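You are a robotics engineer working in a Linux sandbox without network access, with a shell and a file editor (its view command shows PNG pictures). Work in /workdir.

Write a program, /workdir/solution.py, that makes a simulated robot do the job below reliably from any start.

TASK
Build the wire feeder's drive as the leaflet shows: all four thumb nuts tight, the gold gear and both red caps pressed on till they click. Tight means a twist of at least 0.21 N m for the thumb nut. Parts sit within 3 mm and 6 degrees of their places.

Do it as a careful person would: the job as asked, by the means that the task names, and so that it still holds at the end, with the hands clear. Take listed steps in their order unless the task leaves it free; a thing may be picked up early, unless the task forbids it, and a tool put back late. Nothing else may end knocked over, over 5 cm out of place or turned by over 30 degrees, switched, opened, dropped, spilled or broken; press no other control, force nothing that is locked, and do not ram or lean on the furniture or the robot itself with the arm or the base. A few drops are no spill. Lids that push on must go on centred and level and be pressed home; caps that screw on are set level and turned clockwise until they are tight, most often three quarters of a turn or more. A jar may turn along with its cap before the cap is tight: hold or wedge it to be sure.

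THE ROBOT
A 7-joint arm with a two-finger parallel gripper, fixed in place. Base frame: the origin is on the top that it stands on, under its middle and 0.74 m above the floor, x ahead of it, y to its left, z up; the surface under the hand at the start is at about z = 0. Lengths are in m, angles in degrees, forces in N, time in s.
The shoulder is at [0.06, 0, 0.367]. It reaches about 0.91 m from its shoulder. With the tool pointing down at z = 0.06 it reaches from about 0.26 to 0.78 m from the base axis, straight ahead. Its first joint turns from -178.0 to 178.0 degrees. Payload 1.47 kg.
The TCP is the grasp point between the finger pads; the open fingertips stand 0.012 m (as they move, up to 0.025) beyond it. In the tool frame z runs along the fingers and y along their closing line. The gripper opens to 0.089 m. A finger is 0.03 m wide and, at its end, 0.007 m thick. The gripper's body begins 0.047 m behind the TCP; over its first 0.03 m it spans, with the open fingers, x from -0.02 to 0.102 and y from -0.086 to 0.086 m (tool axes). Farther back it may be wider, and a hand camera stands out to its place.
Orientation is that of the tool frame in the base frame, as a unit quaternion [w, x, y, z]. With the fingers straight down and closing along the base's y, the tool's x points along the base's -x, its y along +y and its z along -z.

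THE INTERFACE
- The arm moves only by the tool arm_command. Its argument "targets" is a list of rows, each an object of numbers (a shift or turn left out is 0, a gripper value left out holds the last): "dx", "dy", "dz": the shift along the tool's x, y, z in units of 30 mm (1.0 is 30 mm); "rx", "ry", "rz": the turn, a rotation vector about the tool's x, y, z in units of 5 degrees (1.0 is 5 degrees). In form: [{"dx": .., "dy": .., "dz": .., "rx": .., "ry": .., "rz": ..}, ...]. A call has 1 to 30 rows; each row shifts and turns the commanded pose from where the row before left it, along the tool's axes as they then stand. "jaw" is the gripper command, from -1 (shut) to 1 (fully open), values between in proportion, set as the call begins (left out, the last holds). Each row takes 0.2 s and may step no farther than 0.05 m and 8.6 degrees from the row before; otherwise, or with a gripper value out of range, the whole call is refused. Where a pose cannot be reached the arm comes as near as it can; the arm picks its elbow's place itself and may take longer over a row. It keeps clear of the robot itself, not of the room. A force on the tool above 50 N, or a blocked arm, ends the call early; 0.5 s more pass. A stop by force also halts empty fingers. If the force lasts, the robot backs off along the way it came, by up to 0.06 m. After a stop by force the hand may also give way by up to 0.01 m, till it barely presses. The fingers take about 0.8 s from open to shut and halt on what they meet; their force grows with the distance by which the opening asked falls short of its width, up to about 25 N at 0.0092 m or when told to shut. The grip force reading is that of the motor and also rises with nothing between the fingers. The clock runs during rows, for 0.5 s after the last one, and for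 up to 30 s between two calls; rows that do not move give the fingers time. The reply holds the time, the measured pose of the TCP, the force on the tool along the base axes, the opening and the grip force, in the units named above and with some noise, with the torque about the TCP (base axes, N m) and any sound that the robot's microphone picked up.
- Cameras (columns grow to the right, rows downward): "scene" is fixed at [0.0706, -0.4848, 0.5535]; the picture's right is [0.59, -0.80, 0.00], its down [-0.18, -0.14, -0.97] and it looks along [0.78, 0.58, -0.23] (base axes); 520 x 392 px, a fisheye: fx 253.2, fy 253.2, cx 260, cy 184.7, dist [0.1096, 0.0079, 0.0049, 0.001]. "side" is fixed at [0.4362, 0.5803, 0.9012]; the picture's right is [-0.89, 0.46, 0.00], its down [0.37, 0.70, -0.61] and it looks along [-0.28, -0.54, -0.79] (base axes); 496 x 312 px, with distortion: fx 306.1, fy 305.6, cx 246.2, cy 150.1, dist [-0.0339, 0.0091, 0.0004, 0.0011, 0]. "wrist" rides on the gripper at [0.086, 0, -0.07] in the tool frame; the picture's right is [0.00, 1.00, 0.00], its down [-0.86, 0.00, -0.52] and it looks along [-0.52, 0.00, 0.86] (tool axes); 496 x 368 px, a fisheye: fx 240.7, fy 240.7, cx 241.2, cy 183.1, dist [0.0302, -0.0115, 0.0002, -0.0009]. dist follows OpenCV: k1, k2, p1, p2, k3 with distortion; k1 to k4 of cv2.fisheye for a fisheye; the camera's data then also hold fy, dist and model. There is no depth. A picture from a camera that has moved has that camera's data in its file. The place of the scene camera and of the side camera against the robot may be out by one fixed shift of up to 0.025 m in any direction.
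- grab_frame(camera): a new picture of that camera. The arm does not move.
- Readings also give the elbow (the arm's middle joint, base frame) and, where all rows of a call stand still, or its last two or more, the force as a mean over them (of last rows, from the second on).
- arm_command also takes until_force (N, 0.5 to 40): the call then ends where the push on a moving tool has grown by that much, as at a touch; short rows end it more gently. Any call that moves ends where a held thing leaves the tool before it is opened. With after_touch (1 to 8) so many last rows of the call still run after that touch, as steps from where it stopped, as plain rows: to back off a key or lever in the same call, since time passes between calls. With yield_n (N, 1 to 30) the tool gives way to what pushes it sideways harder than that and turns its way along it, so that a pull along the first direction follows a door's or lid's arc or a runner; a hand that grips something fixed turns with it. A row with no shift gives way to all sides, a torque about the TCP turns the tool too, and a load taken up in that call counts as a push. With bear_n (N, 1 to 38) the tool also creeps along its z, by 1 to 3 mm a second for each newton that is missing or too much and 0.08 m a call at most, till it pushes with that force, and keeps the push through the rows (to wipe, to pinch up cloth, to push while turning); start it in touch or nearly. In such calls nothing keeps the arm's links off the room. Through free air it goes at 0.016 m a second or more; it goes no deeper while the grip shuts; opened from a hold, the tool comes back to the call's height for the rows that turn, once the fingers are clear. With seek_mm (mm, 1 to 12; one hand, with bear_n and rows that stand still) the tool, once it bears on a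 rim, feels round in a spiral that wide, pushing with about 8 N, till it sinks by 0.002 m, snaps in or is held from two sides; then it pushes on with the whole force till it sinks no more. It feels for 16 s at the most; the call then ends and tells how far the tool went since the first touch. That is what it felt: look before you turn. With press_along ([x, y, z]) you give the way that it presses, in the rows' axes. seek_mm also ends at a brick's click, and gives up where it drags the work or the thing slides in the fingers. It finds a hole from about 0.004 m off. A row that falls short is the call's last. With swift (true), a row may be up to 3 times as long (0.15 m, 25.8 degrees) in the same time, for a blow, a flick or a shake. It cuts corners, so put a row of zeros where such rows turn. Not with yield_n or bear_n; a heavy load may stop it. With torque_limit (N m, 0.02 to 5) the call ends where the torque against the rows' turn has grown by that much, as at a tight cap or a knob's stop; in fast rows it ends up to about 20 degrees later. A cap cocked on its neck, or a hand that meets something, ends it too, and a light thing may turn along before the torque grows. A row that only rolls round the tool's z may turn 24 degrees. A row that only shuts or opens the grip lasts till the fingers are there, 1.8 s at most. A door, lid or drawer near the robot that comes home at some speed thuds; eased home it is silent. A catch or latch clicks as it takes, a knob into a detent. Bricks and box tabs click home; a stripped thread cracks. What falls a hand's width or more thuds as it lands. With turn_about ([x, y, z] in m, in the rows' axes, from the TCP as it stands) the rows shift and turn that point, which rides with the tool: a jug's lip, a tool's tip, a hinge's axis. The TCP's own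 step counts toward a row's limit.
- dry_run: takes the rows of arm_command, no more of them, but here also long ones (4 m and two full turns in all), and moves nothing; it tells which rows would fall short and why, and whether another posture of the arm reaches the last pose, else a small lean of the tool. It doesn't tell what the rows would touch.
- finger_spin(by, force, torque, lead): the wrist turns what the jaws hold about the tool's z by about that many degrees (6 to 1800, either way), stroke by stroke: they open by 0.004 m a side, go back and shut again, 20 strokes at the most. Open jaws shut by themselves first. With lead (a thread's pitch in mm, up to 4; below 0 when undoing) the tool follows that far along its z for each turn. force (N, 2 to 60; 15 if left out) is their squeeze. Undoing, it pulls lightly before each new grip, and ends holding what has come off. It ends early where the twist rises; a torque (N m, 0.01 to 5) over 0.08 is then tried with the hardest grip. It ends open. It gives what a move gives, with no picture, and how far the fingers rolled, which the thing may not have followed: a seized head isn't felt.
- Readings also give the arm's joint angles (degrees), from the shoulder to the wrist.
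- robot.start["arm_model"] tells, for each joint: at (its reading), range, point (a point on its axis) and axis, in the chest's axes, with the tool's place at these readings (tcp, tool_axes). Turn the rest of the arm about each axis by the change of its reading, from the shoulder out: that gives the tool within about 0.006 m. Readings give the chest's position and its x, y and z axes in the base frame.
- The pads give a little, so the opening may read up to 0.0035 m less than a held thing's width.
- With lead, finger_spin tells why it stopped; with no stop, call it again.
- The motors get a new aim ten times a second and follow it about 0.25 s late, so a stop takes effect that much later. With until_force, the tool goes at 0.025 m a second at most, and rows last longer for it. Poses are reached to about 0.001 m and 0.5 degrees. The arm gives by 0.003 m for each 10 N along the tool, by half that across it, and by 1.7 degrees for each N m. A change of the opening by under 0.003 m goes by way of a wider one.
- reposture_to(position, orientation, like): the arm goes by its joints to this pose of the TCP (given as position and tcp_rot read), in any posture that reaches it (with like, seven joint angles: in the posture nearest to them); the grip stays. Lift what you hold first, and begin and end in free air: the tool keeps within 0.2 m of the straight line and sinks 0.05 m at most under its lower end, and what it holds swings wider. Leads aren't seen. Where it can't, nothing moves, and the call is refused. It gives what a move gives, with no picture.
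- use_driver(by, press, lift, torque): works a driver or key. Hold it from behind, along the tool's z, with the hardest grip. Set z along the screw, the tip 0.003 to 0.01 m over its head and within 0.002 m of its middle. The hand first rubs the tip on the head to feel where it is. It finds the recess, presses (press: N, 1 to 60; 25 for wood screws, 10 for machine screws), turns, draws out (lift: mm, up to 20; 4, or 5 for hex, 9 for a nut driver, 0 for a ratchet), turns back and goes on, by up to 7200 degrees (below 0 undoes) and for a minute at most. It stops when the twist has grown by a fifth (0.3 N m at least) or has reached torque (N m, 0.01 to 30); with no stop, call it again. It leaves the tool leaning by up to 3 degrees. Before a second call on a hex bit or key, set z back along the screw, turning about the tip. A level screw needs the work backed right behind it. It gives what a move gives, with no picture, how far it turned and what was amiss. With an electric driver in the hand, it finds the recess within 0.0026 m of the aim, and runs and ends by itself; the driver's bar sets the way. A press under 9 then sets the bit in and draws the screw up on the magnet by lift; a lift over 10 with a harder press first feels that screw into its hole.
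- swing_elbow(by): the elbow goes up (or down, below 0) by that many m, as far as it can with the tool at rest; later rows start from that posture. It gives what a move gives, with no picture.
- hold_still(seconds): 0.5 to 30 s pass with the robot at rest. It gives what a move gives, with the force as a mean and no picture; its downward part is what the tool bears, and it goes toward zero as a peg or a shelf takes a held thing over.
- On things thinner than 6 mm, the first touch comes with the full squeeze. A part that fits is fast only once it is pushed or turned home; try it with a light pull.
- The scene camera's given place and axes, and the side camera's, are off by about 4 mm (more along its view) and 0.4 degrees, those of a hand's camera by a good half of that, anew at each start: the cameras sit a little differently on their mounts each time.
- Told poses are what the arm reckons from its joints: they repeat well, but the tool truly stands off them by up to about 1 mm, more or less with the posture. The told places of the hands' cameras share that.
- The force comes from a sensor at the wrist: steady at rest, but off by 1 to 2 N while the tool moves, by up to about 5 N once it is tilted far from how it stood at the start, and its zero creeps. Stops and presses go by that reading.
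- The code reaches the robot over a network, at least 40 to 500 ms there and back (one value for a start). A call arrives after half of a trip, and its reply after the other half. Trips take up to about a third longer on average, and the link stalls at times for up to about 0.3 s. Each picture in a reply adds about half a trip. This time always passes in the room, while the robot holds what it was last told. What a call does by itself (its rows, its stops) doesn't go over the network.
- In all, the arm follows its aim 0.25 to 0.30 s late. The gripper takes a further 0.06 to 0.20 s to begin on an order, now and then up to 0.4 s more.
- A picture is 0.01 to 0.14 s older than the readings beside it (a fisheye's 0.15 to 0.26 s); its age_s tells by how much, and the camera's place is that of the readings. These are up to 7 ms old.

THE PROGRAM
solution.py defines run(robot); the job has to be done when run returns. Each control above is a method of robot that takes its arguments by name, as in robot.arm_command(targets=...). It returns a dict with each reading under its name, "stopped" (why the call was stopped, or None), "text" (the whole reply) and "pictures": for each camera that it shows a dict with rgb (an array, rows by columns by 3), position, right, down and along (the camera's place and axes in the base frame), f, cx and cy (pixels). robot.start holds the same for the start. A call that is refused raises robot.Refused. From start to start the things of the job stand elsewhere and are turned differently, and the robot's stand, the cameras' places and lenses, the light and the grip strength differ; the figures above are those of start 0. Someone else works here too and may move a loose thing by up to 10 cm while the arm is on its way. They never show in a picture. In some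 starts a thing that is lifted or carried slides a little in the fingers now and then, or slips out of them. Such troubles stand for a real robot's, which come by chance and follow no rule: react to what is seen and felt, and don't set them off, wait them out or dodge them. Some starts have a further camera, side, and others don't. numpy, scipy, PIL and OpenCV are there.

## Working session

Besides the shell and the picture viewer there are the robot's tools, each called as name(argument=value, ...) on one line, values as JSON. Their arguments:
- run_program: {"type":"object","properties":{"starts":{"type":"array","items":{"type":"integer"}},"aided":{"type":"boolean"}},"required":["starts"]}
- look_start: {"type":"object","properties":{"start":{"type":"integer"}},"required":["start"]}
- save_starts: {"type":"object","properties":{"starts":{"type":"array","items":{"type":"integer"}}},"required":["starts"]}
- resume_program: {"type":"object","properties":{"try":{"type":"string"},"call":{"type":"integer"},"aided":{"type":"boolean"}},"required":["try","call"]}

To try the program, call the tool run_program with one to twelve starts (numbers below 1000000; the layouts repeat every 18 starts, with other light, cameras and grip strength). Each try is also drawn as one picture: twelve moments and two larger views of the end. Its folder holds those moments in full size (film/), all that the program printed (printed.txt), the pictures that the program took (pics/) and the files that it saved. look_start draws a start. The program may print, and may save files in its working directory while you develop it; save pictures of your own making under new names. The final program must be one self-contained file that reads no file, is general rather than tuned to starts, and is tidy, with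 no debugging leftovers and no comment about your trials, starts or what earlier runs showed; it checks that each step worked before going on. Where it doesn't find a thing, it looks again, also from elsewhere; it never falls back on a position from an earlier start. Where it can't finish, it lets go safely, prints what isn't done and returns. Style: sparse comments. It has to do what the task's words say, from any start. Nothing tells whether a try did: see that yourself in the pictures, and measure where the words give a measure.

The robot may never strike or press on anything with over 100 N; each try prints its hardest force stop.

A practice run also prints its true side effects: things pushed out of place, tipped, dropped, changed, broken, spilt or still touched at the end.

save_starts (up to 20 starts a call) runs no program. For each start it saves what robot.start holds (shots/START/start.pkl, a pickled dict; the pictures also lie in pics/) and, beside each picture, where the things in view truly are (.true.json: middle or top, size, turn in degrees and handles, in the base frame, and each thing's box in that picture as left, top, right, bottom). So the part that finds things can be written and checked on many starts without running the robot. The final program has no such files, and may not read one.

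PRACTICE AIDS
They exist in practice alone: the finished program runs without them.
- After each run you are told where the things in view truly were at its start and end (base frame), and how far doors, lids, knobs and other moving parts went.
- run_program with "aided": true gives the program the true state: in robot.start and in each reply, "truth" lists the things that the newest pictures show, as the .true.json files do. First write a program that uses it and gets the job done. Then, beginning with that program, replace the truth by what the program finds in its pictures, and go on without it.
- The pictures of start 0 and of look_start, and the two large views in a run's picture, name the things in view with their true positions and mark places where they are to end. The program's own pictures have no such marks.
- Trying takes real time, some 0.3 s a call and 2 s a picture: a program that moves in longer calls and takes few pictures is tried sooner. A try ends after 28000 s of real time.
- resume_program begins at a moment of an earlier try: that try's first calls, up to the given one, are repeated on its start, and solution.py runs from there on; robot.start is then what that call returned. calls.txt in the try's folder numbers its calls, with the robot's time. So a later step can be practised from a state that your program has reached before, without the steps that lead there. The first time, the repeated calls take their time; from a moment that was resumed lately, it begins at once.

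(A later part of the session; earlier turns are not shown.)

```bash
cd /workdir && cat src/a_geometry.py src/b_parts.py src/c_body.py
```

```text
"""Builds the wire feeder's drive. Lengths are in mm, angles in degrees, poses are 4x4 matrices."""
from dataclasses import dataclass, replace
from functools import cached_property, lru_cache
from heapq import heappop, heappush
from itertools import islice, product

import cv2
import numpy as np
from scipy.ndimage import maximum_filter1d
from scipy.spatial.transform import Rotation


# ---------------------------------------------------------------- geometry

def shift(x=0.0, y=0.0, z=0.0):
    pose = np.eye(4)
    pose[:3, 3] = x, y, z
    return pose


def turn(x=0.0, y=0.0, z=0.0):
    pose = np.eye(4)
    pose[:3, :3] = cv2.Rodrigues(np.radians([x, y, z]))[0]
    return pose


def rotvec(pose):
    return Rotation.from_matrix(pose[:3, :3]).as_rotvec(degrees=True)


def apply(pose, points):
    return np.asarray(points, float) @ pose[:3, :3].T + pose[:3, 3]


def norm(vectors):
    return np.sqrt(np.square(vectors).sum(-1))


def wrap(angle):
    return (angle + 180) % 360 - 180


def atan(y, x):
    return np.degrees(np.arctan2(y, x))


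def ramp(value, low, high):
    return np.clip((value - low) / (high - low), 0, 1)


def heading(pose):
    return atan(pose[1, 0], pose[0, 0])


def lean(pose):
    return np.degrees(np.arccos(np.clip(pose[2, 2], -1, 1)))


inv = np.linalg.inv
DOWN = turn(x=180)


def tool_pose(point, yaw, tilt=0.0):
    """The camera stands toward yaw from the TCP; a positive tilt lowers it."""
    return shift(*point) @ turn(z=yaw) @ turn(y=tilt) @ DOWN


def segment(a, b, step):
    length = norm(b - a)
    count = int(round(length / step))
    along = (np.arange(count)[:, None] + 0.5) / max(count, 1)
    return np.hstack([a + (b - a) * along, np.tile((b - a) / max(length, 1e-9), (count, 1))])


class Shape:
    """A union of boxes and rods, each a (pose, half sizes, is rod) triple."""

    def __init__(self, solids=()):
        self.solids = list(solids)
        self.rims = {}

    def __add__(self, other):
        return Shape(self.solids + other.solids)

    def at(self, pose):
        return Shape((pose @ own, half, is_rod) for own, half, is_rod in self.solids)

    def grown(self, margin):
        return Shape((own, half + margin, is_rod) for own, half, is_rod in self.solids)

    def near(self, point, radius):
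        return Shape(s for s, d in zip(self.solids, self.distances([point])[:, 0]) if d < radius)

    @cached_property
    def core(self):
        return self.grown(-0.2)

    @cached_property
    def arrays(self):
        return (np.array([s[0] for s in self.solids]).reshape(-1, 4, 4),
                np.array([s[1] for s in self.solids]).reshape(-1, 1, 3),
                np.array([s[2] for s in self.solids], bool).reshape(-1, 1))

    @cached_property
    def corners(self):
        angles = np.radians(np.arange(0, 360, 15))
        ring = np.array([(np.cos(a), np.sin(a), z) for a in angles for z in (-1, 1)])
        cube = np.array(list(product((-1, 1), repeat=3)))
        return [apply(own, (ring if is_rod else cube) * half) for own, half, is_rod in self.solids]

    def local(self, points):
        poses = self.arrays[0]
        return (np.asarray(points, float)[None] - poses[:, None, :3, 3]) @ poses[:, :3, :3]

    def distances(self, points):
        _, half, is_rod = self.arrays
        local = self.local(points)
        over = np.abs(local) - half
        x = np.where(is_rod, np.hypot(local[..., 0], local[..., 1]) - half[..., 0], over[..., 0])
        y, z = np.where(is_rod, -1e3, over[..., 1]), over[..., 2]
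        outside = np.sqrt(np.maximum(x, 0) ** 2 + np.maximum(y, 0) ** 2 + np.maximum(z, 0) ** 2)
        return outside + np.minimum(np.maximum(np.maximum(x, y), z), 0)

    def distance(self, points):
        return self.distances(points).min(0, initial=1e3)

    def depths(self, eye, points):
        """For each solid, the share of the way from the eye to each point at which it is met, or 9."""
        _, half, is_rod = self.arrays
        start = self.local([eye])
        way = self.local(points) - start + 1e-9
        a, b = (-half - start) / way, (half - start) / way
        enter, leave = np.minimum(a, b).max(2), np.maximum(a, b).min(2)
        square = (way[..., :2] ** 2).sum(2)
        middle = -(way[..., :2] * start[..., :2]).sum(2) / square
        chord = np.sqrt(np.maximum(middle ** 2 - ((start[..., :2] ** 2).sum(2) - half[..., 0] ** 2) / square, 0))
        enter = np.where(is_rod, np.maximum(enter, middle - chord), enter)
        leave = np.where(is_rod, np.minimum(leave, middle + chord), leave)
        return np.where((enter <= leave) & (leave > 0) & ((chord > 0) | ~is_rod), enter, 9)

    @cached_property
    def is_bore(self):
        return self.arrays[1][:, 0, 2] <= 0

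    def hides(self, eye, points):
        return (self.depths(eye, points)[~self.is_bore] < 1).any(0)

    def paint(self, eye, points):
        """Layers from which its looks can be mixed: the silhouette, the bore, the normals, the last solid."""
        depths = self.depths(eye, points)
        bores, solids = depths[self.is_bore], depths[~self.is_bore]
        depth = solids.min(0)
        spots = eye + (points - eye) * depth[:, None]
        normals = [(self.distance(spots + d) - self.distance(spots - d)) / 0.2 for d in 0.1 * np.eye(3)]
        whole = (depth < 9) & ((bores < 9).sum(0) < 2)
        body = whole & (bores > depth + 1e-4).all(0)
        return np.array([whole, whole & ~body, *body * np.vstack([normals, solids[-1] == depth])], np.float32)

    def edges(self, step, eye=None):
        """Rows of point and tangent along all rims and, seen from eye, along the rods' flanks."""
        if step not in self.rims:
            rows = [np.zeros((0, 6))]
            for (own, half, is_rod), corners in zip(self.solids, self.corners):
                if is_rod:
                    a = np.linspace(0, 2 * np.pi, max(12, int(2 * np.pi * half[0] / step)), endpoint=False)
                    for z in {-half[2], half[2]}:
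                        ring = apply(own, np.c_[half[0] * np.cos(a), half[0] * np.sin(a), z + 0 * a])
                        rows.append(np.hstack([ring, np.c_[-np.sin(a), np.cos(a)] @ own[:3, :2].T]))
                else:
                    rows += [segment(corners[i], corners[i + k], step)
                             for i in range(8) for k in (1, 2, 4) if not i & k]
            self.rims[step] = np.vstack(rows)
        rows = [self.rims[step]]
        for own, half, is_rod in self.solids:
            if is_rod and eye is not None and half[2] > step / 2:
                x, y, _ = (eye - own[:3, 3]) @ own[:3, :3]
                for a in np.arctan2(y, x) + np.arccos(half[0] / max(np.hypot(x, y), half[0])) * np.array([1, -1]):
                    rows.append(segment(*apply(own, half * [(np.cos(a), np.sin(a), z) for z in (-1, 1)]), step))
        return np.vstack(rows)


def box(x0, x1, y0, y1, z0, z1):
    low, high = np.array([x0, y0, z0], float), np.array([x1, y1, z1], float)
    return Shape([(shift(*(low + high) / 2), np.abs(high - low) / 2, False)])


def rod(radius, z0, z1, x=0.0, y=0.0):
    return Shape([(shift(x, y, (z0 + z1) / 2), np.array([radius, radius, (z1 - z0) / 2]), True)])


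def bore(radius, z0, z1):
    return rod(radius, z0, z0) + rod(radius, z1, z1)


def union(shapes):
    return sum(shapes, Shape())


# ---------------------------------------------------------------- the kit

@dataclass(eq=False)
class Kind:
    """A kind of part. Its origin is the foot of its bore or body, and it is gripped along its y."""
    name: str
    colour: str
    shape: Shape
    width: float
    tips: float             # height of the fingertips over the foot, when gripped
    travel: float           # how far it sinks from the first touch to its seat
    period: int = 0         # the turn after which it looks the same, 0 if round
    tipped: tuple = ()      # rotation vectors of the other ways in which it can lie
    reversible: bool = False
    offset: float = 0.0     # where along its x it is gripped

    @cached_property
    def corners(self):
        return np.vstack(self.shape.corners)

    @cached_property
    def middle(self):
        return (self.corners.min(0) + self.corners.max(0)) / 2

    def resting(self, rotation):
        """The pose with that rotation which touches z = 0 and has its middle over the origin."""
        x, y, _ = apply(rotation, self.middle)
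        return shift(-x, -y, -apply(rotation, self.corners)[:, 2].min()) @ rotation


@dataclass(eq=False)
class Thing:
    kind: Kind
    pose: np.ndarray
    score: float = 1.0
    lead: float = 0.0       # by how much the pictures so far favour it over other readings

    @property
    def shape(self):
        return self.kind.shape.at(self.pose)

    @property
    def middle(self):
        return apply(self.pose, self.kind.middle)

    @property
    def corners(self):
        return apply(self.pose, self.kind.corners)

    def matches(self, other):
        return (self.kind is other.kind and abs(lean(self.pose) - lean(other.pose)) < 15
                and self.shape.distance(other.corners).max() < 7)


GUIDE = box(-12, 12, -7, 7, 0, 39.5) + (rod(4.4, 12, 18) + rod(3, 18, 24)).at(shift(z=32) @ turn(y=90))
ON_SIDE, OTHER_SIDE, ON_BACK, ON_NOSE, ON_HEAD = (90, 0, 0), (-90, 0, 0), (0, -90, 0), (0, 68, 0), (180, 0, 0)
OUTLET = Kind("outlet guide", "yellow", GUIDE, 14, 22, 8, 360, (ON_SIDE, OTHER_SIDE, ON_BACK, ON_NOSE))
INLET = Kind("inlet guide", "blue", GUIDE, 14, 22, 8, 360, (ON_SIDE, OTHER_SIDE, ON_BACK, ON_NOSE))
MIDDLE = Kind("middle guide", "black", box(-10, 10, -7, 7, 0, 39.5), 14, 22, 8, 180, (ON_SIDE, ON_BACK))
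DRIVE_GEAR = Kind("drive gear", "yellow", rod(19.7, 0, 12) + rod(9.9, 12, 24) + bore(5.4, 0, 24),
                  20, 14, 20, 0, ((120, 0, 0), ON_SIDE, ON_HEAD))
ROLL_GEAR = Kind("roll gear", "white", rod(19.7, 0, 12) + rod(16, 12, 16) + rod(11, 16, 28) + bore(5.3, 0, 28),
                 22, 18, 42, 0, ((119, 0, 0), ON_SIDE, ON_HEAD))
ARM = Kind("pressure arm", "green", box(-11, 63, -10, 10, 0, 16) + rod(5, 16, 38, 54) + bore(5.4, 0, 16),
           20, 4, 30, 360, (ON_SIDE, OTHER_SIDE, (0, -160, 0)), offset=4)
GROOVED_ROLL = Kind("grooved roll", "steel", rod(19.5, 0, 12) + bore(11.3, 0, 12), 39, 2.5, 26, 0, (ON_SIDE,), True)
NUT = Kind("thumb nut", "yellow", rod(14.2, 0, 17) + bore(4.3, 0, 17), 29, 3.5, 14, 0, (ON_SIDE,), True)
PRESSURE_ROLL = Kind("pressure roll", "black", rod(19.5, 0, 12) + bore(5.4, 0, 12),
                     39, 2.5, 22, 0, (ON_SIDE,), True, offset=6)
CAP = Kind("red cap", "red", rod(8.8, 0, 13.2) + rod(7.2, 13.2, 15.4) + rod(5, 0, 0),
           18, 3.5, 10, 0, (ON_SIDE, ON_HEAD))
KINDS = (OUTLET, INLET, MIDDLE, DRIVE_GEAR, ROLL_GEAR, ARM, GROOVED_ROLL, NUT, PRESSURE_ROLL, CAP)

# The plate's origin is the top of its middle pocket; x runs with the wire, y toward the motor.
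PLATE_HEIGHT = 46
POCKETS = union(box(x - half, x + half, -7.5, 7.5, 0, 0) for x, half in ((-78, 12.5), (0, 10.5), (78, 12.5)))
STUDS = rod(5, 0, 20, 0, -41.3) + union(
    rod(5, 0, 28, 34 * s, -20) + rod(4, 28, 42, 34 * s, -20) + rod(5, 0, 16, 84 * s, 40) + rod(4, 16, 30, 84 * s, 40)
    + rod(3, 0, 11, 48.3 * s, 40.5) + rod(3, 0, 11, 58.3 * s, 15.25) for s in (-1, 1))
PLATE = box(-104.8, 104.8, -71.7, 61.7, 0, 0) + POCKETS + STUDS
HOUSING = (box(-105, 105, -72, 62, -12, 0) + box(-92, 92, -60, 50, -PLATE_HEIGHT, -12)
           + box(-114, 114, -12, 12, -PLATE_HEIGHT, 8 - PLATE_HEIGHT)
           + rod(21, 50, 126).at(shift(z=-24) @ turn(x=-90)))
LEAFLET = box(-212, 212, 0, 2, 0, 308).at(turn(x=-28))

STEPS = (
    [(OUTLET, shift(78, 0, -8) @ turn(z=180)), (MIDDLE, shift(0, 0, -8)), (INLET, shift(-78, 0, -8)),
     (DRIVE_GEAR, shift(0, -41.3, 0))]
    + [(ROLL_GEAR, shift(34 * s, -20, 0)) for s in (-1, 1)]
    + [(ARM, shift(84 * s, 40, 0) @ turn(z=atan(-20, -50 * s))) for s in (-1, 1)]
    + [(GROOVED_ROLL, shift(34 * s, -20, 16)) for s in (-1, 1)]
    + [(NUT, shift(34 * s, -20, 28)) for s in (-1, 1)]
    + [(NUT, shift(84 * s, 40, 16)) for s in (-1, 1)]
    + [(PRESSURE_ROLL, shift(34 * s, 20, 16)) for s in (-1, 1)]
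    + [(CAP, shift(34 * s, 20, 28)) for s in (-1, 1)])


# ---------------------------------------------------------------- the robot's body

OPEN = 88.8
SHOULDER, CAMERA = np.array([60.0, 0, 367]), np.array([86.0, 0, -70])
AXES = np.eye(3)[[2, 1, 2, 1, 2, 1, 2]]
LINKS = np.array([[0, 0, 0], [0, 0, 0], [52.5, 0, 293], [-77.5, 0, 342.5], [0, 0, 0], [-76, 0, 246.8], [0, 0, 0]])
LIMITS = np.array([[-168, 168], [-110, 112], [-168, 168], [44, 179], [-168, 168], [-92, 170], [-168, 168.0]])
STAND = (box(-150, 141, -128, 215, 70, 104) + rod(116, 0, 70) + rod(66, 104, 430, 60)
         + rod(40, 104, 1000, -105, 175))


def tip(gap):
    """How far the fingertips stand beyond the TCP."""
    return np.sqrt(55 ** 2 - (35.465 - (OPEN - gap) / 2) ** 2) - 30.04


def gripper(gap):
    end, inner = tip(gap), gap / 2
    finger = (box(-15, 15, inner, inner + 7.3, end - 17, end) + box(-15, 15, inner, inner + 12.5, end - 40, end - 17)
              + box(-16, 16, inner, inner + 20, end - 54, end - 40)
              + box(-18, 18, inner + 2, inner + 43, -80, end - 54))
    return finger + finger.at(turn(z=180)) + box(-27, 27, -56, 56, -90, -47)


@lru_cache
def hand_points(gap):
    """Points on the hand's surface, in the tool frame."""
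    fingers = gripper(gap)
    rest = (rod(44, -150, -90) + rod(44, -200, -150) + box(-62, -30, -25, 25, -135, -90)
            + box(72, 116, -22, 22, -107, -63) + box(35, 90, -15, 15, -135, -95))
    points = fingers.edges(4)[:, :3]
    return np.vstack([points[points[:, 2] > tip(gap) - 41], fingers.edges(14)[:, :3], *fingers.corners,
                      rest.edges(20)[:, :3], *rest.corners[2:]])


def room(poses, gap, obstacles, load=None):
    """The least distance of the hand and its load from the obstacles, less an allowance for all but the fingers."""
    points = hand_points(round(gap))
    allowance = 6 * ramp(tip(gap) - points[:, 2], 30, 70)
    if load:
        carried = load.shape.edges(8)[:, :3]
        points, allowance = np.vstack([points, carried]), np.r_[allowance, np.full(len(carried), 2)]
    return min((obstacles.near(pose[:3, 3], 230).distance(apply(pose, points)) - allowance).min() for pose in poses)


def azimuth(point):
    return atan(point[1] - SHOULDER[1], point[0] - SHOULDER[0])


def radius(point):
    return norm(point[:2] - SHOULDER[:2])


def polar(bearing, distance, height, twist=0.0, roll=0.0, tilt=0.0):
    """A tool pose round the first joint; at twist 0 the camera stands outward."""
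    return (shift(*SHOULDER[:2]) @ turn(z=bearing) @ shift(distance, 0, height)
            @ turn(roll, tilt) @ turn(z=twist) @ DOWN)


def unpolar(pose):
    bearing = azimuth(pose[:3, 3])
    local = turn(z=-bearing) @ pose @ DOWN
    axis = np.array([-local[1, 2], local[0, 2]])
    leaning = axis / max(norm(axis), 1e-9) * atan(norm(axis), local[2, 2])
    return np.array([bearing, radius(pose[:3, 3]), pose[2, 3], heading(turn(*-leaning) @ local), *leaning])


def sweep(*corners):
    """Polar coordinates, one row of the arm apart, that lead from the first corner through the others."""
    way = []
    for start, end in zip(corners, corners[1:]):
        change = end - start
        length = norm(change[:3] * [np.radians(max(start[1], end[1])), 1, 1])
        leaning = np.radians(max(norm(start[4:]), norm(end[4:])))
        turning = np.hypot(change[0] + change[3], norm(change[4:]) + leaning * abs(change[0]))
        way += list(np.linspace(start, end, 1 + int(np.ceil(max(length / 46, turning / 7.5) - 1e-3)))[1:])
    return way


def chain(joints):
    """The tool's pose, and each joint's place and axis."""
    pose, places, axes = shift(*SHOULDER), [], []
    for angle, axis, link in zip(joints, AXES, LINKS):
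        places.append(pose[:3, 3])
        axes.append(pose[:3, :3] @ axis)
        pose = pose @ turn(*angle * axis) @ shift(*link)
    return pose @ turn(z=180), np.array(places), np.array(axes)


def track(joints, poses):
    """The joint angles with which the arm would follow the poses, or None where it can't."""
    path = [np.array(joints, float)]
    for goal in poses:
        joints = path[-1]
        for _ in range(12):
            pose, places, axes = chain(joints)
            error = np.r_[(goal - pose)[:3, 3] / 300, cv2.Rodrigues(goal[:3, :3] @ pose[:3, :3].T)[0][:, 0]]
            if norm(error) < 0.003:
                break
            jacobian = np.hstack([np.cross(axes, pose[:3, 3] - places) / 300, axes])
            joints = joints + np.degrees(jacobian @ np.linalg.solve(jacobian.T @ jacobian + 2e-4 * np.eye(6), error))
        low, high = np.minimum(LIMITS[:, 0], path[0] - 2), np.maximum(LIMITS[:, 1], path[0] + 2)
        if norm(error) >= 0.003 or (joints < low).any() or (joints > high).any():
            return None
        path.append(joints)
    return path


def gate(side, bearing, twist=0.0):
    """The pose and joints at which the arm takes up a posture.

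    Side 0 has the elbow up. Sides 1 and -1 have it to the left or right, with the wrist
    turned over, which reaches close to the stand.
    """
    if side:
        pose = polar(bearing, 330, 255, twist)
        joints = [bearing + 66 * side, 63, -103 * side, 129, -119 * side, -82, 116 * side - twist]
    else:
        pose, joints = polar(bearing, 260, 170, twist), [bearing, -24, 0, 170, 0, 34, -twist]
    path = track(np.clip(joints, *LIMITS.T), [pose])
    return pose, path and path[-1]


def strain(side, joints):
    """Above zero where the joints have strayed from a side's posture."""
    if side:
        return max(abs(joints[4] + 95 * side) - 47, joints[5] + 20, 15 - joints[1])
    return abs(joints[4]) - 75


def arm_room(joints, obstacles):
    """The least distance of the arm's links from the obstacles."""
    _, places, _ = chain(joints)
    elbow, wrist = places[3], places[4]
    return obstacles.distance(np.vstack([np.linspace(elbow, wrist, 6), 0.3 * SHOULDER + 0.7 * elbow])).min() - 58
```

```bash
cd /workdir && cat src/g_arm.py src/h_grip.py
```

```text
# ---------------------------------------------------------------- moving the arm

class Trouble(Exception):
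    """A step went wrong; another try may mend it."""


def row(step):
    values = np.r_[step[:3, 3] / 30, rotvec(step) / 5].round(5)
    return dict(zip(("dx", "dy", "dz", "rx", "ry", "rz"), values.tolist()))


def close_to(pose, other, distance, angle):
    error = inv(pose) @ other
    return norm(error[:3, 3]) < distance and norm(rotvec(error)) < angle


def raised(pose, height):
    return shift(z=max(0, height - pose[2, 3])) @ pose


def line(start, end, step=45.0):
    change = inv(start) @ end
    count = int(max(norm(change[:3, 3]) / step, norm(rotvec(change)) / 7.5)) + 1
    return [start @ shift(*change[:3, 3] * i / count) @ turn(*rotvec(change) * i / count) for i in range(1, count + 1)]


class Arm:
    """The robot, with the pose that its rows start from and the part that it holds."""

    def __init__(self, robot):
        self.robot, self.mount = robot, np.eye(4)
        self.obstacles, self.ground = STAND, Shape()
        self.load, self.width, self.clicked = None, 0.0, False
        self.read(robot.start)

    @property
    def side(self):
        return next((side for side in (1, -1) if strain(side, self.joints) < 10), 0)

    def read(self, reply, aim=None):
        w, x, y, z = reply["tcp_rot"]
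        self.pose = self.aim = shift(*1000 * np.array(reply["position"]))
        self.pose[:3, :3] = Rotation.from_quat([x, y, z, w]).as_matrix()
        self.joints, self.gap = np.array(reply["joint angles"], float), 1000 * reply["finger_gap"]
        self.twist, self.stopped = reply["wrist_torque"][2], reply.get("stopped")
        self.clicked |= any(sound in str(reply.get("heard")) for sound in ("snap", "click"))
        if aim is not None and close_to(self.pose, aim, 2, 1):
            error = inv(self.pose) @ aim
            self.aim = self.pose @ shift(*0.8 * error[:3, 3]) @ turn(*0.8 * rotvec(error))
        if self.load and self.gap < self.width - 5:
            raise Trouble(f"the {self.load.kind.name} slipped out of the fingers")

    def follow(self, poses, gap=None, **options):
        """Runs through the poses and tells whether it got to the last."""
        if gap is not None:
            options["jaw"] = float(np.clip(2 * gap / OPEN - 1, -1, 1))
        for first in range(0, len(poses), 30):
            batch = poses[first:first + 30]
            rows = [row(inv(a) @ b) for a, b in zip([self.aim] + batch, batch)]
            self.read(self.robot.arm_command(targets=rows, **options), batch[-1])
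            if self.stopped or not close_to(self.pose, batch[-1], 6, 3):
                return False
        return True

    def travel(self, poses, gap=None):
        if not self.follow(poses, gap):
            raise Trouble("the arm fell short of its aim")

    def move(self, goal, gap=None):
        self.travel(line(self.aim, goal), gap)

    def feel(self, goal, force=5, gap=None):
        """Moves gently toward the goal and tells whether it touched something."""
        self.follow([self.aim] * 2 * (gap is not None) + line(self.aim, goal, 10), gap, until_force=force)
        return bool(self.stopped)

    def press(self, force, rows=3, **options):
        self.follow([self.aim] * rows, bear_n=force, **options)

    def grip(self, gap):
        self.follow([self.aim], gap)

    def look(self):
        self.read(self.robot.hold_still(seconds=0.5))
        return View(self.robot.grab_frame(camera="wrist")["pictures"]["wrist"], self.pose, self.gap, self.mount)

    def swing(self, joints):
        """Goes straight by the joints, in hops that get shorter where the robot refuses one."""
        start, done = self.joints, 0
        hop = 1.001 / (1 + np.abs(joints - start)[:6].max() // 42)
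        while done < 1:
            stop = start + min(1, done + hop) * (joints - start)
            pose = chain(stop)[0]
            x, y, z, w = Rotation.from_matrix(pose[:3, :3]).as_quat().tolist()
            try:
                self.read(self.robot.reposture_to(position=(pose[:3, 3] / 1000).tolist(), orientation=[w, x, y, z],
                                                  like=stop.tolist()), pose)
            except self.robot.Refused:
                if (hop := 0.7 * hop) < 0.02:
                    raise
                continue
            if np.abs(self.joints - stop).max() > 40:
                raise Trouble("the arm didn't take up its posture")
            done += hop

    def postures(self, side, joints, poses):
        """The joints along the poses, if the arm can follow them clear of the obstacles, keeping to a given side."""
        distance = radius(apply(poses[-1], (0, 0, -120)))
        if side and distance > 480 or side == 0 and distance < 255:
            return None
        path = track(joints, poses)
        if not path or min(arm_room(q, self.obstacles) for q in path[:0:-2]) < 0:
            return None
        if side is not None and max(strain(side, q) for q in path) > max(0, strain(side, joints) + 3):
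            return None
        return path

    def reaches(self, pose):
        end = unpolar(pose)
        for side in (0, -1, 1):
            start, joints = gate(side, end[0])
            poses = [polar(*where) for where in np.linspace(unpolar(start), end, 6)]
            if joints is not None and self.postures(side, joints, poses):
                return True
        return False

    def leg(self, side, pose, joints, goals, gap):
        """Poses that lead to the first goal, as low as is safe, if the arm can go on to the other goals."""
        start, end = unpolar(pose), unpolar(goals[0])
        end[3] = start[3] + joints[6] - wrap(start[3] + joints[6] - end[3])
        everything = self.obstacles + self.ground
        least = min(0, room([pose, goals[0]], gap, self.obstacles, self.load) - 1)
        for lane in (0, 300, 350):
            detour = [np.array([where[0], lane, where[2], where[3], 0, 0]) for where in (start, end) if lane]
            way = np.array([start] + sweep(start, *detour, end))
            if not self.postures(side, joints, [polar(*where) for where in way[::3]] + goals):
                continue
            for where in way:
                while (free := room([polar(*where)], gap, everything, self.load)) < 11 and where[2] < 260:
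                    where[2] += 16 - free
            way[:, 2] = maximum_filter1d(way[:, 2], 3)
            poses = [polar(*where) for where in sweep(start, *way, end)] or goals[:1]
            if room(poses, gap, self.obstacles, self.load) > least and self.postures(side, joints, poses + goals):
                return poses
        return None

    def can_swing(self, start, end, gap):
        """Whether the arm may go straight from one set of joint angles to another."""
        path = np.linspace(start, end, 12)
        return (room([chain(joints)[0] for joints in path], gap, self.obstacles.grown(15) + self.ground, self.load) > 0
                and min(arm_room(joints, self.obstacles) for joints in path) > 0)

    def route(self, goals, gap):
        """A way to the goals: rows, the gates to pass by the joints, and rows again."""
        if direct := self.leg(self.side, self.aim, self.joints, goals, gap):
            return direct, [], []
        here, there = unpolar(self.aim), unpolar(goals[0])
        exits = [self.leg(None, self.aim, self.joints, [pose], gap)
                 for pose in (raised(self.aim, 190), polar(here[0], 320, 190, here[3]), raised(self.aim, 110))]
        likely = 1 if there[3] > 45 else -1
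        bearings = sorted(range(-80, 81, 20), key=lambda b: (b - here[0]) ** 2 + (b - there[0]) ** 2)
        for side, bearing in product((0, likely, -likely), bearings):
            sides = [side] if side == self.side else list(dict.fromkeys((self.side, 0, side)))
            gates = [(s, *gate(s, bearing, np.clip(there[3], -45, 45))) for s in sides]
            stops = [joints for _, _, joints in gates]
            if any(joints is None for joints in stops) or not (last := self.leg(*gates[-1], goals, gap)):
                continue
            if all(self.can_swing(a, b, gap) for a, b in zip(stops, stops[1:])):
                for first in [self.leg(self.side, self.aim, self.joints, [gates[0][1]], gap)] + exits:
                    if first and self.can_swing(track(self.joints, first)[-1], stops[0], gap):
                        return first, gates, last
        return None

    def go(self, goal, gap=None, then=()):
        """Travels to the goal, in a posture that also reaches the poses in then."""
        route = self.route([goal, *then], gap or self.gap)
        if not route:
            raise Trouble("the arm found no way")
        first, gates, last = route
        self.travel(first, gap)
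        for _, pose, joints in gates:
            if np.abs(self.joints - joints).max() > 15 or not close_to(self.aim, pose, 3, 1):
                self.swing(joints)
        self.travel(last)

    def roll_room(self, direction):
        """How far the hand can roll about its own axis; positive is clockwise from above."""
        joints, angle = self.joints, 0
        while abs(angle) < 360:
            pose = self.pose @ turn(z=angle + 10 * direction)
            path = self.postures(self.side, joints, [pose])
            if not path or strain(self.side, path[-1]) > 0 or room([pose], self.gap, self.obstacles) < 12:
                break
            joints, angle = path[-1], angle + 10 * direction
        return angle

    def roll(self, angle, gap, sink=0.0, step=23.5, **options):
        """Sets the fingers, sinks, and then rolls the hand."""
        count = int(np.ceil(abs(angle) / step))
        lowered = self.aim @ shift(z=sink)
        self.follow([self.aim] * 3 + [lowered @ turn(z=a) for a in np.linspace(0, angle, count + 1)], gap, **options)


# ---------------------------------------------------------------- grips

APPROACH = 50
NARROW, RELEASE, WIDE = 4, 6, 12    # how much wider than a part the fingers stand


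@dataclass
class Grip:
    tool: np.ndarray            # the tool's pose as it shuts
    held: np.ndarray            # the part's pose in the tool
    width: float
    cost: float
    seat: np.ndarray = None     # the part's pose on the plate; None if it has to be set down and gripped anew
    opening: float = 0.0

    def __lt__(self, other):
        return self.cost < other.cost

    @property
    def before(self):
        return self.tool @ shift(z=-APPROACH)


def spun(thing):
    return [thing.pose @ turn(z=angle) for angle in range(0, 360, thing.kind.period or 10)]


def holds(kind):
    """The part's poses in the tool with which it can be fitted."""
    return [inv(shift(kind.offset, 0, kind.tips + tip(kind.width)) @ turn(z=flip) @ DOWN)
            for flip in ((0, 180) if kind.offset or kind.period == 360 else (0,))]


def righting_tilt(held):
    """The tool's tilt that brings a held part nearest to upright, and what is then still missing."""
    needed = atan(-held[0, 2], -held[2, 2])
    tilt = np.clip(needed, -60, 40)
    return tilt, abs(needed - tilt)


def fitting_grips(thing, seats):
    if lean(thing.pose) < 10:
        for seat, pose in product(seats, spun(thing)):
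            yield Grip(pose @ inv(seat.held), seat.held, seat.width, seat.cost, seat.seat)


def slanted_grips(thing):
    """Grips for bringing a part into the open or standing it up."""
    for (own, half, is_rod), corners in zip(thing.shape.solids, thing.shape.corners):
        for spin, tilt in product(range(0, 360, 20 if is_rod else 90), (-60, -45, -30, -15, 0, 15, 30, 40)):
            axis, width = (own @ turn(z=spin))[:3, 1], 2 * half[int(spin % 180 == 0)]
            if half[2] < 5 or abs(axis[2]) > 0.18:
                continue
            centred = tool_pose(own[:3, 3], atan(axis[1], axis[0]) + 90, tilt) @ shift(z=10)
            later, missing = righting_tilt(inv(centred) @ thing.pose)
            low_side = -9 * np.sign(tilt) * (tilt * later > 0)
            for aside, roll in product({low_side} if tilt else (0, -9, 9), (0, -8, 8) + (-16, 16, -24, 24) * int(width < 30)):
                tips = centred @ shift(aside) @ turn(x=roll)
                lowest = apply(tips, list(product((-15, 15), (-width / 2 - 13, width / 2 + 13), (0,))))[:, 2].min()
                tips = shift(z=max(0, corners[:, 2].min() + 1.5 - lowest)) @ tips
                cost = (tilt ** 2 + later ** 2) / 500 + abs(roll) / 3 + abs(aside - low_side) / 5 + missing / 3
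                yield Grip(tips @ shift(z=-tip(width)), inv(tips @ turn(x=-roll) @ shift(z=-tip(width))) @ thing.pose,
                           width, cost + abs(width - 25) / 15)
```

```bash
cd /workdir && cat src/i_job.py; cat dev/trace.py
```

```text
# ---------------------------------------------------------------- the job

HOVER, SEATED = 14, 3.5
THREAD, PITCH, TIGHT, TIGHTENING = 7.5, 1.25, 0.23, 0.29
LOOKALIKES = ("black", "steel", "white")


class Job:
    def __init__(self, robot):
        self.arm, self.troubles = Arm(robot), (Trouble, robot.Refused)
        self.bench, self.loose, self.built = None, [], []
        self.fallen, self.leads, self.misses = set(), [], []

    # ---- looking

    def survey(self, distance):
        arm = self.arm
        arm.move(raised(arm.aim, 410), OPEN)
        bearing = azimuth(arm.pose[:3, 3])
        arm.swing(track([bearing, -5, 0, 115, 0, 70, 0], [polar(bearing, distance, 410)])[-1])
        views = []
        for index, bearing in enumerate(np.linspace(88, -88, 9) * (1 if bearing > 0 else -1)):
            arm.go(polar(bearing, distance, 410, tilt=0 if index % 2 else -28))
            views.append(arm.look())
        bench = Bench(views)
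        if bench.plate_support < 0.3:
            raise Trouble("the drive's plate wasn't found")
        arm.obstacles = STAND + bench.tall
        arm.ground = box(-999, 999, -999, 999, -99, 40) + box(-115, 115, -82, 126, -99, 45).at(bench.plate)
        self.calibrate(bench, views)
        self.bench = bench
        self.loose = find_parts([self.sight(view) for view in views], bench, SHOULDER, 900)

    def calibrate(self, bench, views):
        """Fits the camera's mount and the plate together, from pictures with the hand turned."""
        def model(x, view):
            return inv(view.told @ shift(*x[:3]) @ turn(*x[3:6])) @ bench.plate @ shift(*x[6:8]) @ turn(z=x[8])

        middle, close = bench.plate[:3, 3], []
        for twist in (0, 100, -100):
            self.arm.go(polar(azimuth(middle), max(radius(middle), 270), 135, twist))
            close.append(self.arm.look())
        x, support = fit(views + close, PLATE, model, (3, 3, 3, 0.3, 0.3, 0.3, 9, 9, 3), (12, 8, 5, 3, 2, 2), STAND)
        if support < 0.5:
            raise Trouble("the pictures of the plate don't agree")
        bench.plate = bench.plate @ shift(*x[6:8]) @ turn(z=x[8])
        self.arm.mount = shift(*x[:3]) @ turn(*x[3:6])
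        for view in views:
            view.mount = self.arm.mount

    @property
    def standing(self):
        return self.bench.fixed + union(thing.shape for thing in self.built)

    def sight(self, view):
        return Sight(view, self.bench.tint, self.standing.grown(2))

    def look(self, centre, reach):
        """Takes a picture and renews what is known of the loose parts near the centre."""
        sight = self.sight(self.arm.look())
        found = find_parts([sight], self.bench, centre, reach, self.fallen, self.loose)
        self.loose = found + [thing for thing in self.loose
                              if (norm(thing.middle[:2] - centre[:2]) > reach - 25 or sight.seen(thing.corners) < 0.9)
                              and all(norm(thing.middle - other.middle) > 22 for other in found)]
        return found

    def look_over(self, point, axis=np.zeros(3)):
        """Looks at a point from above, and as squarely to the axis as can be."""
        distance = radius(point)
        reach, tilt = np.clip(distance + 10, 270, 600), -30 * ramp(distance, 480, 700)
        poses = [polar(azimuth(point), reach, height, twist, tilt=tilt)
                 for height in (190, 280, 370) for twist in (0, -70, 70)]
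        for pose in sorted(poses, key=lambda pose: pose[2, 3] + max(40, abs((apply(pose, CAMERA) - point) @ axis))):
            if room([pose], OPEN, self.arm.obstacles) > 20 and self.arm.reaches(pose):
                self.arm.go(pose, OPEN)
                self.look(point, 190)
                return

    def search(self, kind):
        """The loose parts of a kind, likeliest first; where none is known, it looks for one."""
        def doubt(thing):
            return (max(0, SURE - thing.score) + norm(thing.middle - self.bench.plate[:3, 3]) / 1e4
                    + 0.1 * sum(norm(thing.middle - miss) < 15 for miss in self.misses))

        def known(limit):
            return sorted((thing for thing in self.loose if thing.kind is kind and doubt(thing) < limit), key=doubt)

        while self.leads:
            self.look_over(self.leads.pop())
        colours = LOOKALIKES if kind.colour in LOOKALIKES else (kind.colour,)
        points = [thing.middle for thing in sorted(self.loose, key=lambda thing: thing.score)
                  if thing.kind.colour in colours]
        rings = [polar(bearing * way, distance, 0)[:3, 3]
                 for distance, way in ((280, 1), (480, -1), (700, 1)) for bearing in range(-110, 111, 22)]
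        for point in points + [point for point in rings if self.bench.margin([point])[0] > 0]:
            if known(0.26):
                break
            self.fallen.add(kind)
            self.look_over(point)
        if not known(9):
            raise Trouble(f"no {kind.name} was found")
        return known(9)

    # ---- picking up and setting down

    def effort(self, tool):
        return abs(wrap(unpolar(tool)[3] - 40 * self.arm.side)) / 100

    def seats(self, goal):
        """For each way of holding the part, the grip that has the most room on the plate."""
        kind, seats = goal.kind, []
        around = self.standing.near(goal.middle, 80)
        for held in holds(kind):
            options = []
            for pose in spun(goal):
                tool, gap = pose @ inv(held), kind.width + RELEASE
                if room([tool, shift(z=80) @ tool], gap, self.arm.obstacles) > 10:
                    cost = self.effort(tool) - 5 * min(room([tool], gap, around), 2)
                    options.append(Grip(tool, held, kind.width, cost, pose))
            seats += islice((grip for grip in sorted(options) if self.arm.reaches(grip.tool)), 1)
        return seats

    def best_grip(self, thing, seats):
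        arm = self.arm
        others = self.standing + union(other.shape for other in self.loose if other is not thing)
        others = (others.near(thing.middle, 150) + arm.obstacles.grown(6)).near(thing.middle, 300)
        for grips in (fitting_grips(thing, seats), slanted_grips(thing)):
            queue, routes = sorted(replace(grip, cost=grip.cost + self.effort(grip.tool)) for grip in grips), 0
            while queue and routes < 8:
                grip = heappop(queue)
                if grip.opening:
                    routes += 1
                    if arm.route([grip.before, grip.tool], grip.opening):
                        return grip
                elif (free := room([grip.tool], grip.width + NARROW, others)) > 1 and arm.reaches(grip.tool):
                    way = [grip.tool @ shift(z=-APPROACH / 2)] + [shift(z=z) @ grip.before for z in (0, 30, 60)]
                    if (free := min(free, room(way, grip.width + NARROW, others), WIDE - NARROW)) > 1:
                        heappush(queue, replace(grip, cost=grip.cost + 8 / free - 1, opening=grip.width + NARROW + free))
        return None

    def approach(self, kind, seats):
        """Brings the open hand before a part of the kind; returns the part, as seen from there, and its grip."""
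        arm = self.arm
        if kind.shape is GUIDE and (thing := self.search(kind)[0]).lead < 0.08:
            self.look_over(thing.middle, thing.pose[:3, 0])
        for thing in self.search(kind):
            self.leads = [thing.middle]
            if grip := self.best_grip(thing, seats):
                break
        for looks in range(3):
            if not grip:
                raise Trouble(f"the {kind.name} can't be gripped where it lies")
            if close_to(arm.aim, grip.before, 15, 15) and track(arm.joints, [grip.before, grip.tool]):
                arm.move(grip.before, grip.opening)
            else:
                arm.go(grip.before, grip.opening, then=[grip.tool])
            if looks and norm(thing.middle - self.leads[0]) < 7:
                return thing, grip
            self.leads = [thing.middle]
            thing = next((other for other in self.look(thing.middle, 100)
                          if other.kind is kind and norm(other.middle - thing.middle) < 30), None)
            if not thing:
                break
            grip = self.best_grip(thing, seats)
        self.misses += self.leads
        raise Trouble(f"the {kind.name} isn't where it was")

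    def fetch(self, kind, seats):
        arm = self.arm
        thing, grip = self.approach(kind, seats)
        arm.feel(grip.tool)
        if close_to(arm.pose, grip.tool, 3, 3):
            arm.grip(0)
            if abs(arm.gap - grip.width) < 2.5:
                across, _, along = (inv(arm.pose) @ grip.tool)[:3, 3]
                arm.load, arm.width = Thing(kind, shift(across, 0, along) @ grip.held), grip.width
                self.loose.remove(thing)
                self.leads = []
                return grip
            arm.grip(max(arm.gap + NARROW, grip.opening))
        self.misses.append(thing.middle)
        arm.move(grip.before)
        raise Trouble(f"the fingers didn't get the {kind.name}")

    def set_down(self):
        """Stands the held part on a free piece of the bench."""
        arm, load = self.arm, self.arm.load
        spots = self.bench.spots
        free = (self.standing + union(thing.shape for thing in self.loose)).distance(spots + (0, 0, 10))
        costs = (norm(spots - arm.pose[:3, 3]) + 20 * np.maximum(0, 75 - np.minimum(free, self.bench.margin(spots)))
                 + 20 * np.maximum(0, np.abs(norm(spots[:, :2] - SHOULDER[:2]) - 450) - 140))
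        tilt, _ = righting_tilt(load.pose)
        points = np.vstack([hand_points(round(arm.gap)), apply(load.pose, load.kind.corners)])
        for spot, twist in product(spots[np.argsort(costs)[:100:5]], (0, -90, 90, -160, 160)):
            tool = tool_pose(spot, azimuth(spot) + twist, tilt) @ shift(*-load.middle)
            tool = shift(z=-apply(tool, points)[:, 2].min()) @ tool
            if room([tool], OPEN, self.standing) > 15 and arm.reaches(tool):
                arm.go(shift(z=25) @ tool, then=[tool])
                arm.feel(shift(z=-8) @ tool, 4)
                self.loose.append(Thing(load.kind, shift(*spot) @ load.kind.resting(turn(*rotvec(tool @ load.pose)))))
                self.let_go(APPROACH)
                return
        raise Trouble("there is no room on the bench")

    def let_go(self, retreat):
        arm = self.arm
        arm.load = None
        arm.grip(arm.width + RELEASE)
        arm.follow(line(arm.aim, arm.aim @ shift(z=-retreat)))

    # ---- fitting

    def line_up(self, seat):
        """Holds the part over its seat, looks, and returns the tool's pose that would seat it."""
        arm, load, plate = self.arm, self.arm.load, self.bench.plate
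        goal = seat @ inv(load.pose)
        arm.go(shift(z=load.kind.travel + HOVER) @ goal, then=[goal])
        view = arm.look()
        across, along = find_load(Sight(view, self.bench.tint, Shape()), load)
        load.pose = shift(across, 0, along) @ load.pose
        if abs(along) > 3 or abs(across) > 3:
            raise Trouble(f"the {load.kind.name} slid in the fingers")
        screen = union(thing.shape for thing in self.built) + load.shape.at(view.tool)
        x, support = fit([view], PLATE, lambda x, _: inv(view.pose) @ shift(*x[:3]) @ plate @ turn(z=x[3]),
                         (2, 2, 2, 0.5), (5, 3, 2), screen.grown(1) + STAND)
        if support > 0.5:
            seat = shift(*x[:3]) @ plate @ turn(z=x[3]) @ inv(plate) @ seat
        return seat @ inv(load.pose)

    def lower(self, goal):
        """Lowers the part till it touches; tells how far over its seat that is."""
        arm = self.arm
        over = shift(z=arm.load.kind.travel + HOVER - 4) @ goal
        arm.follow([over] + line(over, shift(z=-5) @ goal, 10), until_force=5)
        return self.height(goal)

    def height(self, goal):
        return self.arm.pose[2, 3] - goal[2, 3]

    def insert(self, goal):
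        arm, kind = self.arm, self.arm.load.kind
        arm.clicked = False
        if self.lower(goal) > kind.travel - 5:
            arm.press(10, seek_mm=3)
        if kind is ARM and SEATED < self.height(goal) < kind.travel - 5:
            arm.follow([arm.aim @ turn(z=4 * np.sin(i * np.pi / 8)) for i in range(17)], bear_n=6)
        if kind in (DRIVE_GEAR, CAP):
            for force in (12, 18, 24):
                if not arm.clicked and self.height(goal) < kind.travel - 2:
                    arm.press(force, 6)
            if not arm.clicked:
                raise Trouble(f"the {kind.name} didn't click")
            return
        if SEATED < self.height(goal) < kind.travel - 5:
            arm.press(10, seek_mm=2)
        if abs(self.height(goal)) > SEATED:
            raise Trouble(f"the {kind.name} didn't go home")

    def screw(self, goal):
        arm, width = self.arm, NUT.width
        back = arm.roll_room(-1)
        arm.roll(back, 0)
        goal = goal @ arm.load.pose @ turn(z=-back) @ inv(arm.load.pose)
        if self.lower(goal) > THREAD + SEATED:
            arm.press(10, seek_mm=3)
        arm.roll(arm.roll_room(1), 0, sink=1, torque_limit=0.12)
        height = self.height(goal)
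        if not arm.feel(shift(z=5) @ arm.pose, 3):
            raise Trouble("the thumb nut didn't take the thread")
        arm.load = None
        for _ in range(24):
            arm.roll(arm.roll_room(-1), width + RELEASE, sink=self.height(goal) - max(height, 0) - 4)
            angle, before = arm.roll_room(1), self.height(goal)
            arm.roll(angle, width - 6, sink=PITCH * angle / 360, torque_limit=0.1)
            height += self.height(goal) - before
            if arm.stopped and self.tighten():
                return
        raise Trouble("the thumb nut didn't get tight")

    def tighten(self):
        arm = self.arm
        arm.roll(max(arm.roll_room(-1), -90), NUT.width + RELEASE)
        slack = arm.twist
        arm.grip(0)
        arm.roll(min(arm.roll_room(1), 100), 0, step=4, torque_limit=TIGHTENING)
        return bool(arm.stopped) or abs(arm.twist - slack) > TIGHT

    def install(self, goal):
        arm, kind = self.arm, goal.kind
        seats = self.seats(goal)
        if not seats:
            raise Trouble(f"the {kind.name}'s place is out of reach")
        grip = self.fetch(kind, seats)
        if grip.seat is None:
            arm.move(shift(z=10) @ grip.before)
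            self.set_down()
            return False
        tool = self.line_up(grip.seat)
        if kind is NUT:
            self.screw(tool)
        else:
            self.insert(tool)
        self.built.append(goal)
        self.let_go(APPROACH)
        return True

    def recover(self):
        """Frees the hand after a step that went wrong."""
        arm = self.arm
        if arm.load and arm.gap > arm.width - 5:
            try:
                if arm.pose[2, 3] < 140 and arm.feel(arm.aim @ shift(z=-arm.load.kind.travel), 15):
                    self.let_go(APPROACH)
                else:
                    self.set_down()
            except self.troubles as trouble:
                print(f"Setting it down failed: {trouble}.")
        if arm.load and arm.gap < arm.width - 5:
            self.fallen.add(arm.load.kind)
            self.leads.append(arm.pose[:3, 3])
            arm.load = None

    def persist(self, task, tries):
        for attempt in range(tries):
            try:
                if not self.arm.load and task(attempt):
                    return True
            except self.troubles as trouble:
                print(f"Trying again: {trouble}.")
            self.recover()
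        return False

    def build(self):
        if self.persist(lambda attempt: self.survey(400 + 40 * attempt) or True, 3):
            for kind, place in STEPS:
                if not self.persist(lambda _: self.install(Thing(kind, self.bench.plate @ place)), 10):
                    break
        self.persist(lambda _: self.arm.move(raised(self.arm.aim, 200)) or True, 2)
        missing = [kind.name for kind, _ in STEPS[len(self.built):]]
        print(f"Not fitted: {', '.join(missing)}." if missing else "The drive is built.")


def run(robot):
    Job(robot).build()


# ======== dev tracing (not part of the final program)
import pickle, time, traceback
_F = None
_VIEWS = []
_T = [0.0]
np.set_printoptions(suppress=True, precision=1, linewidth=220)
def say(*a):
    print('%6.1f' % _T[0], *a, file=_F, flush=True)
def _fmt(t):
    return '%s %s yaw %.0f lean %.0f sc %.2f+%.2f' % (t.kind.name, t.middle.round(1), heading(t.pose), lean(t.pose), t.score, t.lead)
class Proxy:
    def __init__(s, r):
        s._r = r; s.start = r.start; s.Refused = r.Refused; s.n = 0
    def __getattr__(s, name):
        def call(**kw):
            s.n += 1
            try:
                o = getattr(s._r, name)(**kw)
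            except s._r.Refused as e:
                say('REFUSED', name, e, {k: v for k, v in kw.items() if k != 'targets'}); raise
            if name == 'grab_frame':
                s.truth = o.get('truth'); say('#%d pic %d' % (s.n, len(_VIEWS))); s.pic = o['pictures']['wrist']; return o
            _T[0] = o['time_s']
            if name == 'hold_still': return o
            a = {k: (round(v, 2) if isinstance(v, float) else v) for k, v in kw.items() if k not in ('targets', 'position', 'orientation', 'like')}
            rows = kw.get('targets', [])
            say('#%d' % s.n, name[:3], len(rows), 'rz%.0f' % (5 * sum(r['rz'] for r in rows)), a or '', (1000 * np.array(o['position'])), 'F', o['force'], 'Tz', o['wrist_torque'][2], 'gap %.1f/%s' % (1000 * o['finger_gap'], o['gripper_force']),
                np.array(o['joint angles']).round().astype(int).tolist(), (o['stopped'] or '')[11:60], o.get('heard') or '', 'SHORT' if 'out of reach' in o['text'] else '')
            return o
        return call
def _wrap(owner, name, after):
    f = getattr(owner, name) if not isinstance(owner, dict) else owner[name]
    def g(*a, **k):
        t = time.process_time(); r = f(*a, **k); after(r, a, time.process_time() - t); return r
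    owner.__setitem__(name, g) if isinstance(owner, dict) else setattr(owner, name, g)
_run = run
def run(robot):
    global _F
    _F = open('out.txt', 'w'); robot = Proxy(robot); job = Job(robot); t0 = time.time()
    _wrap(Arm, 'look', lambda r, a, t: _VIEWS.append(dict(pic=robot.pic, tool=r.tool, gap=a[0].gap, truth=robot.truth, call=robot.n, built=len(job.built), load=a[0].load and (a[0].load.kind.name, a[0].load.pose.copy()))))
    _wrap(globals(), 'find_parts', lambda r, a, t: say('found %.1fs' % t, *['\n         ' + _fmt(x) for x in r]))
    _wrap(globals(), 'find_load', lambda r, a, t: say('load', np.round(r, 1)))
    _wrap(Job, 'calibrate', lambda r, a, t: say('plate', a[1].plate[:3, 3], round(heading(a[1].plate), 2), 'mount', a[0].arm.mount[:3, 3], rotvec(a[0].arm.mount).round(2).tolist()))
    _wrap(Job, 'best_grip', lambda r, a, t: say('grip %.1fs' % t, _fmt(a[1]), r and (unpolar(r.tool).round().tolist(), round(float(r.cost), 1), 'slanted' if r.seat is None else '')))
    _wrap(Job, 'seats', lambda r, a, t: say('===== step', len(job.built), a[1].kind.name, '%.1fs' % t, [(unpolar(g.tool)[:4].round().tolist(), round(float(g.cost), 1)) for g in r]))
    _wrap(Job, 'line_up', lambda r, a, t: say('goal', r[:3, 3], 'plate shift', (r @ job.arm.load.pose - a[1])[:3, 3].round(2).tolist()))
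    _wrap(Job, 'lower', lambda r, a, t: say('touch at %.1f' % r))
    _wrap(Job, 'insert', lambda r, a, t: say('seated', (job.arm.pose - a[1])[:3, 3]))
    _wrap(Trouble, '__init__', lambda r, a, t: say('TROUBLE', a[1]))
    try:
        DEV(job) if 'DEV' in globals() else job.build()
    except Exception:
        say(traceback.format_exc()); print(traceback.format_exc()[-600:])
    finally:
        pickle.dump(dict(views=_VIEWS, mount=job.arm.mount, plate=job.bench and job.bench.plate), open('log.pkl', 'wb'))
        print('sim %.0f s, real %.0f s, %d calls' % (_T[0], time.time() - t0, robot.n))
```

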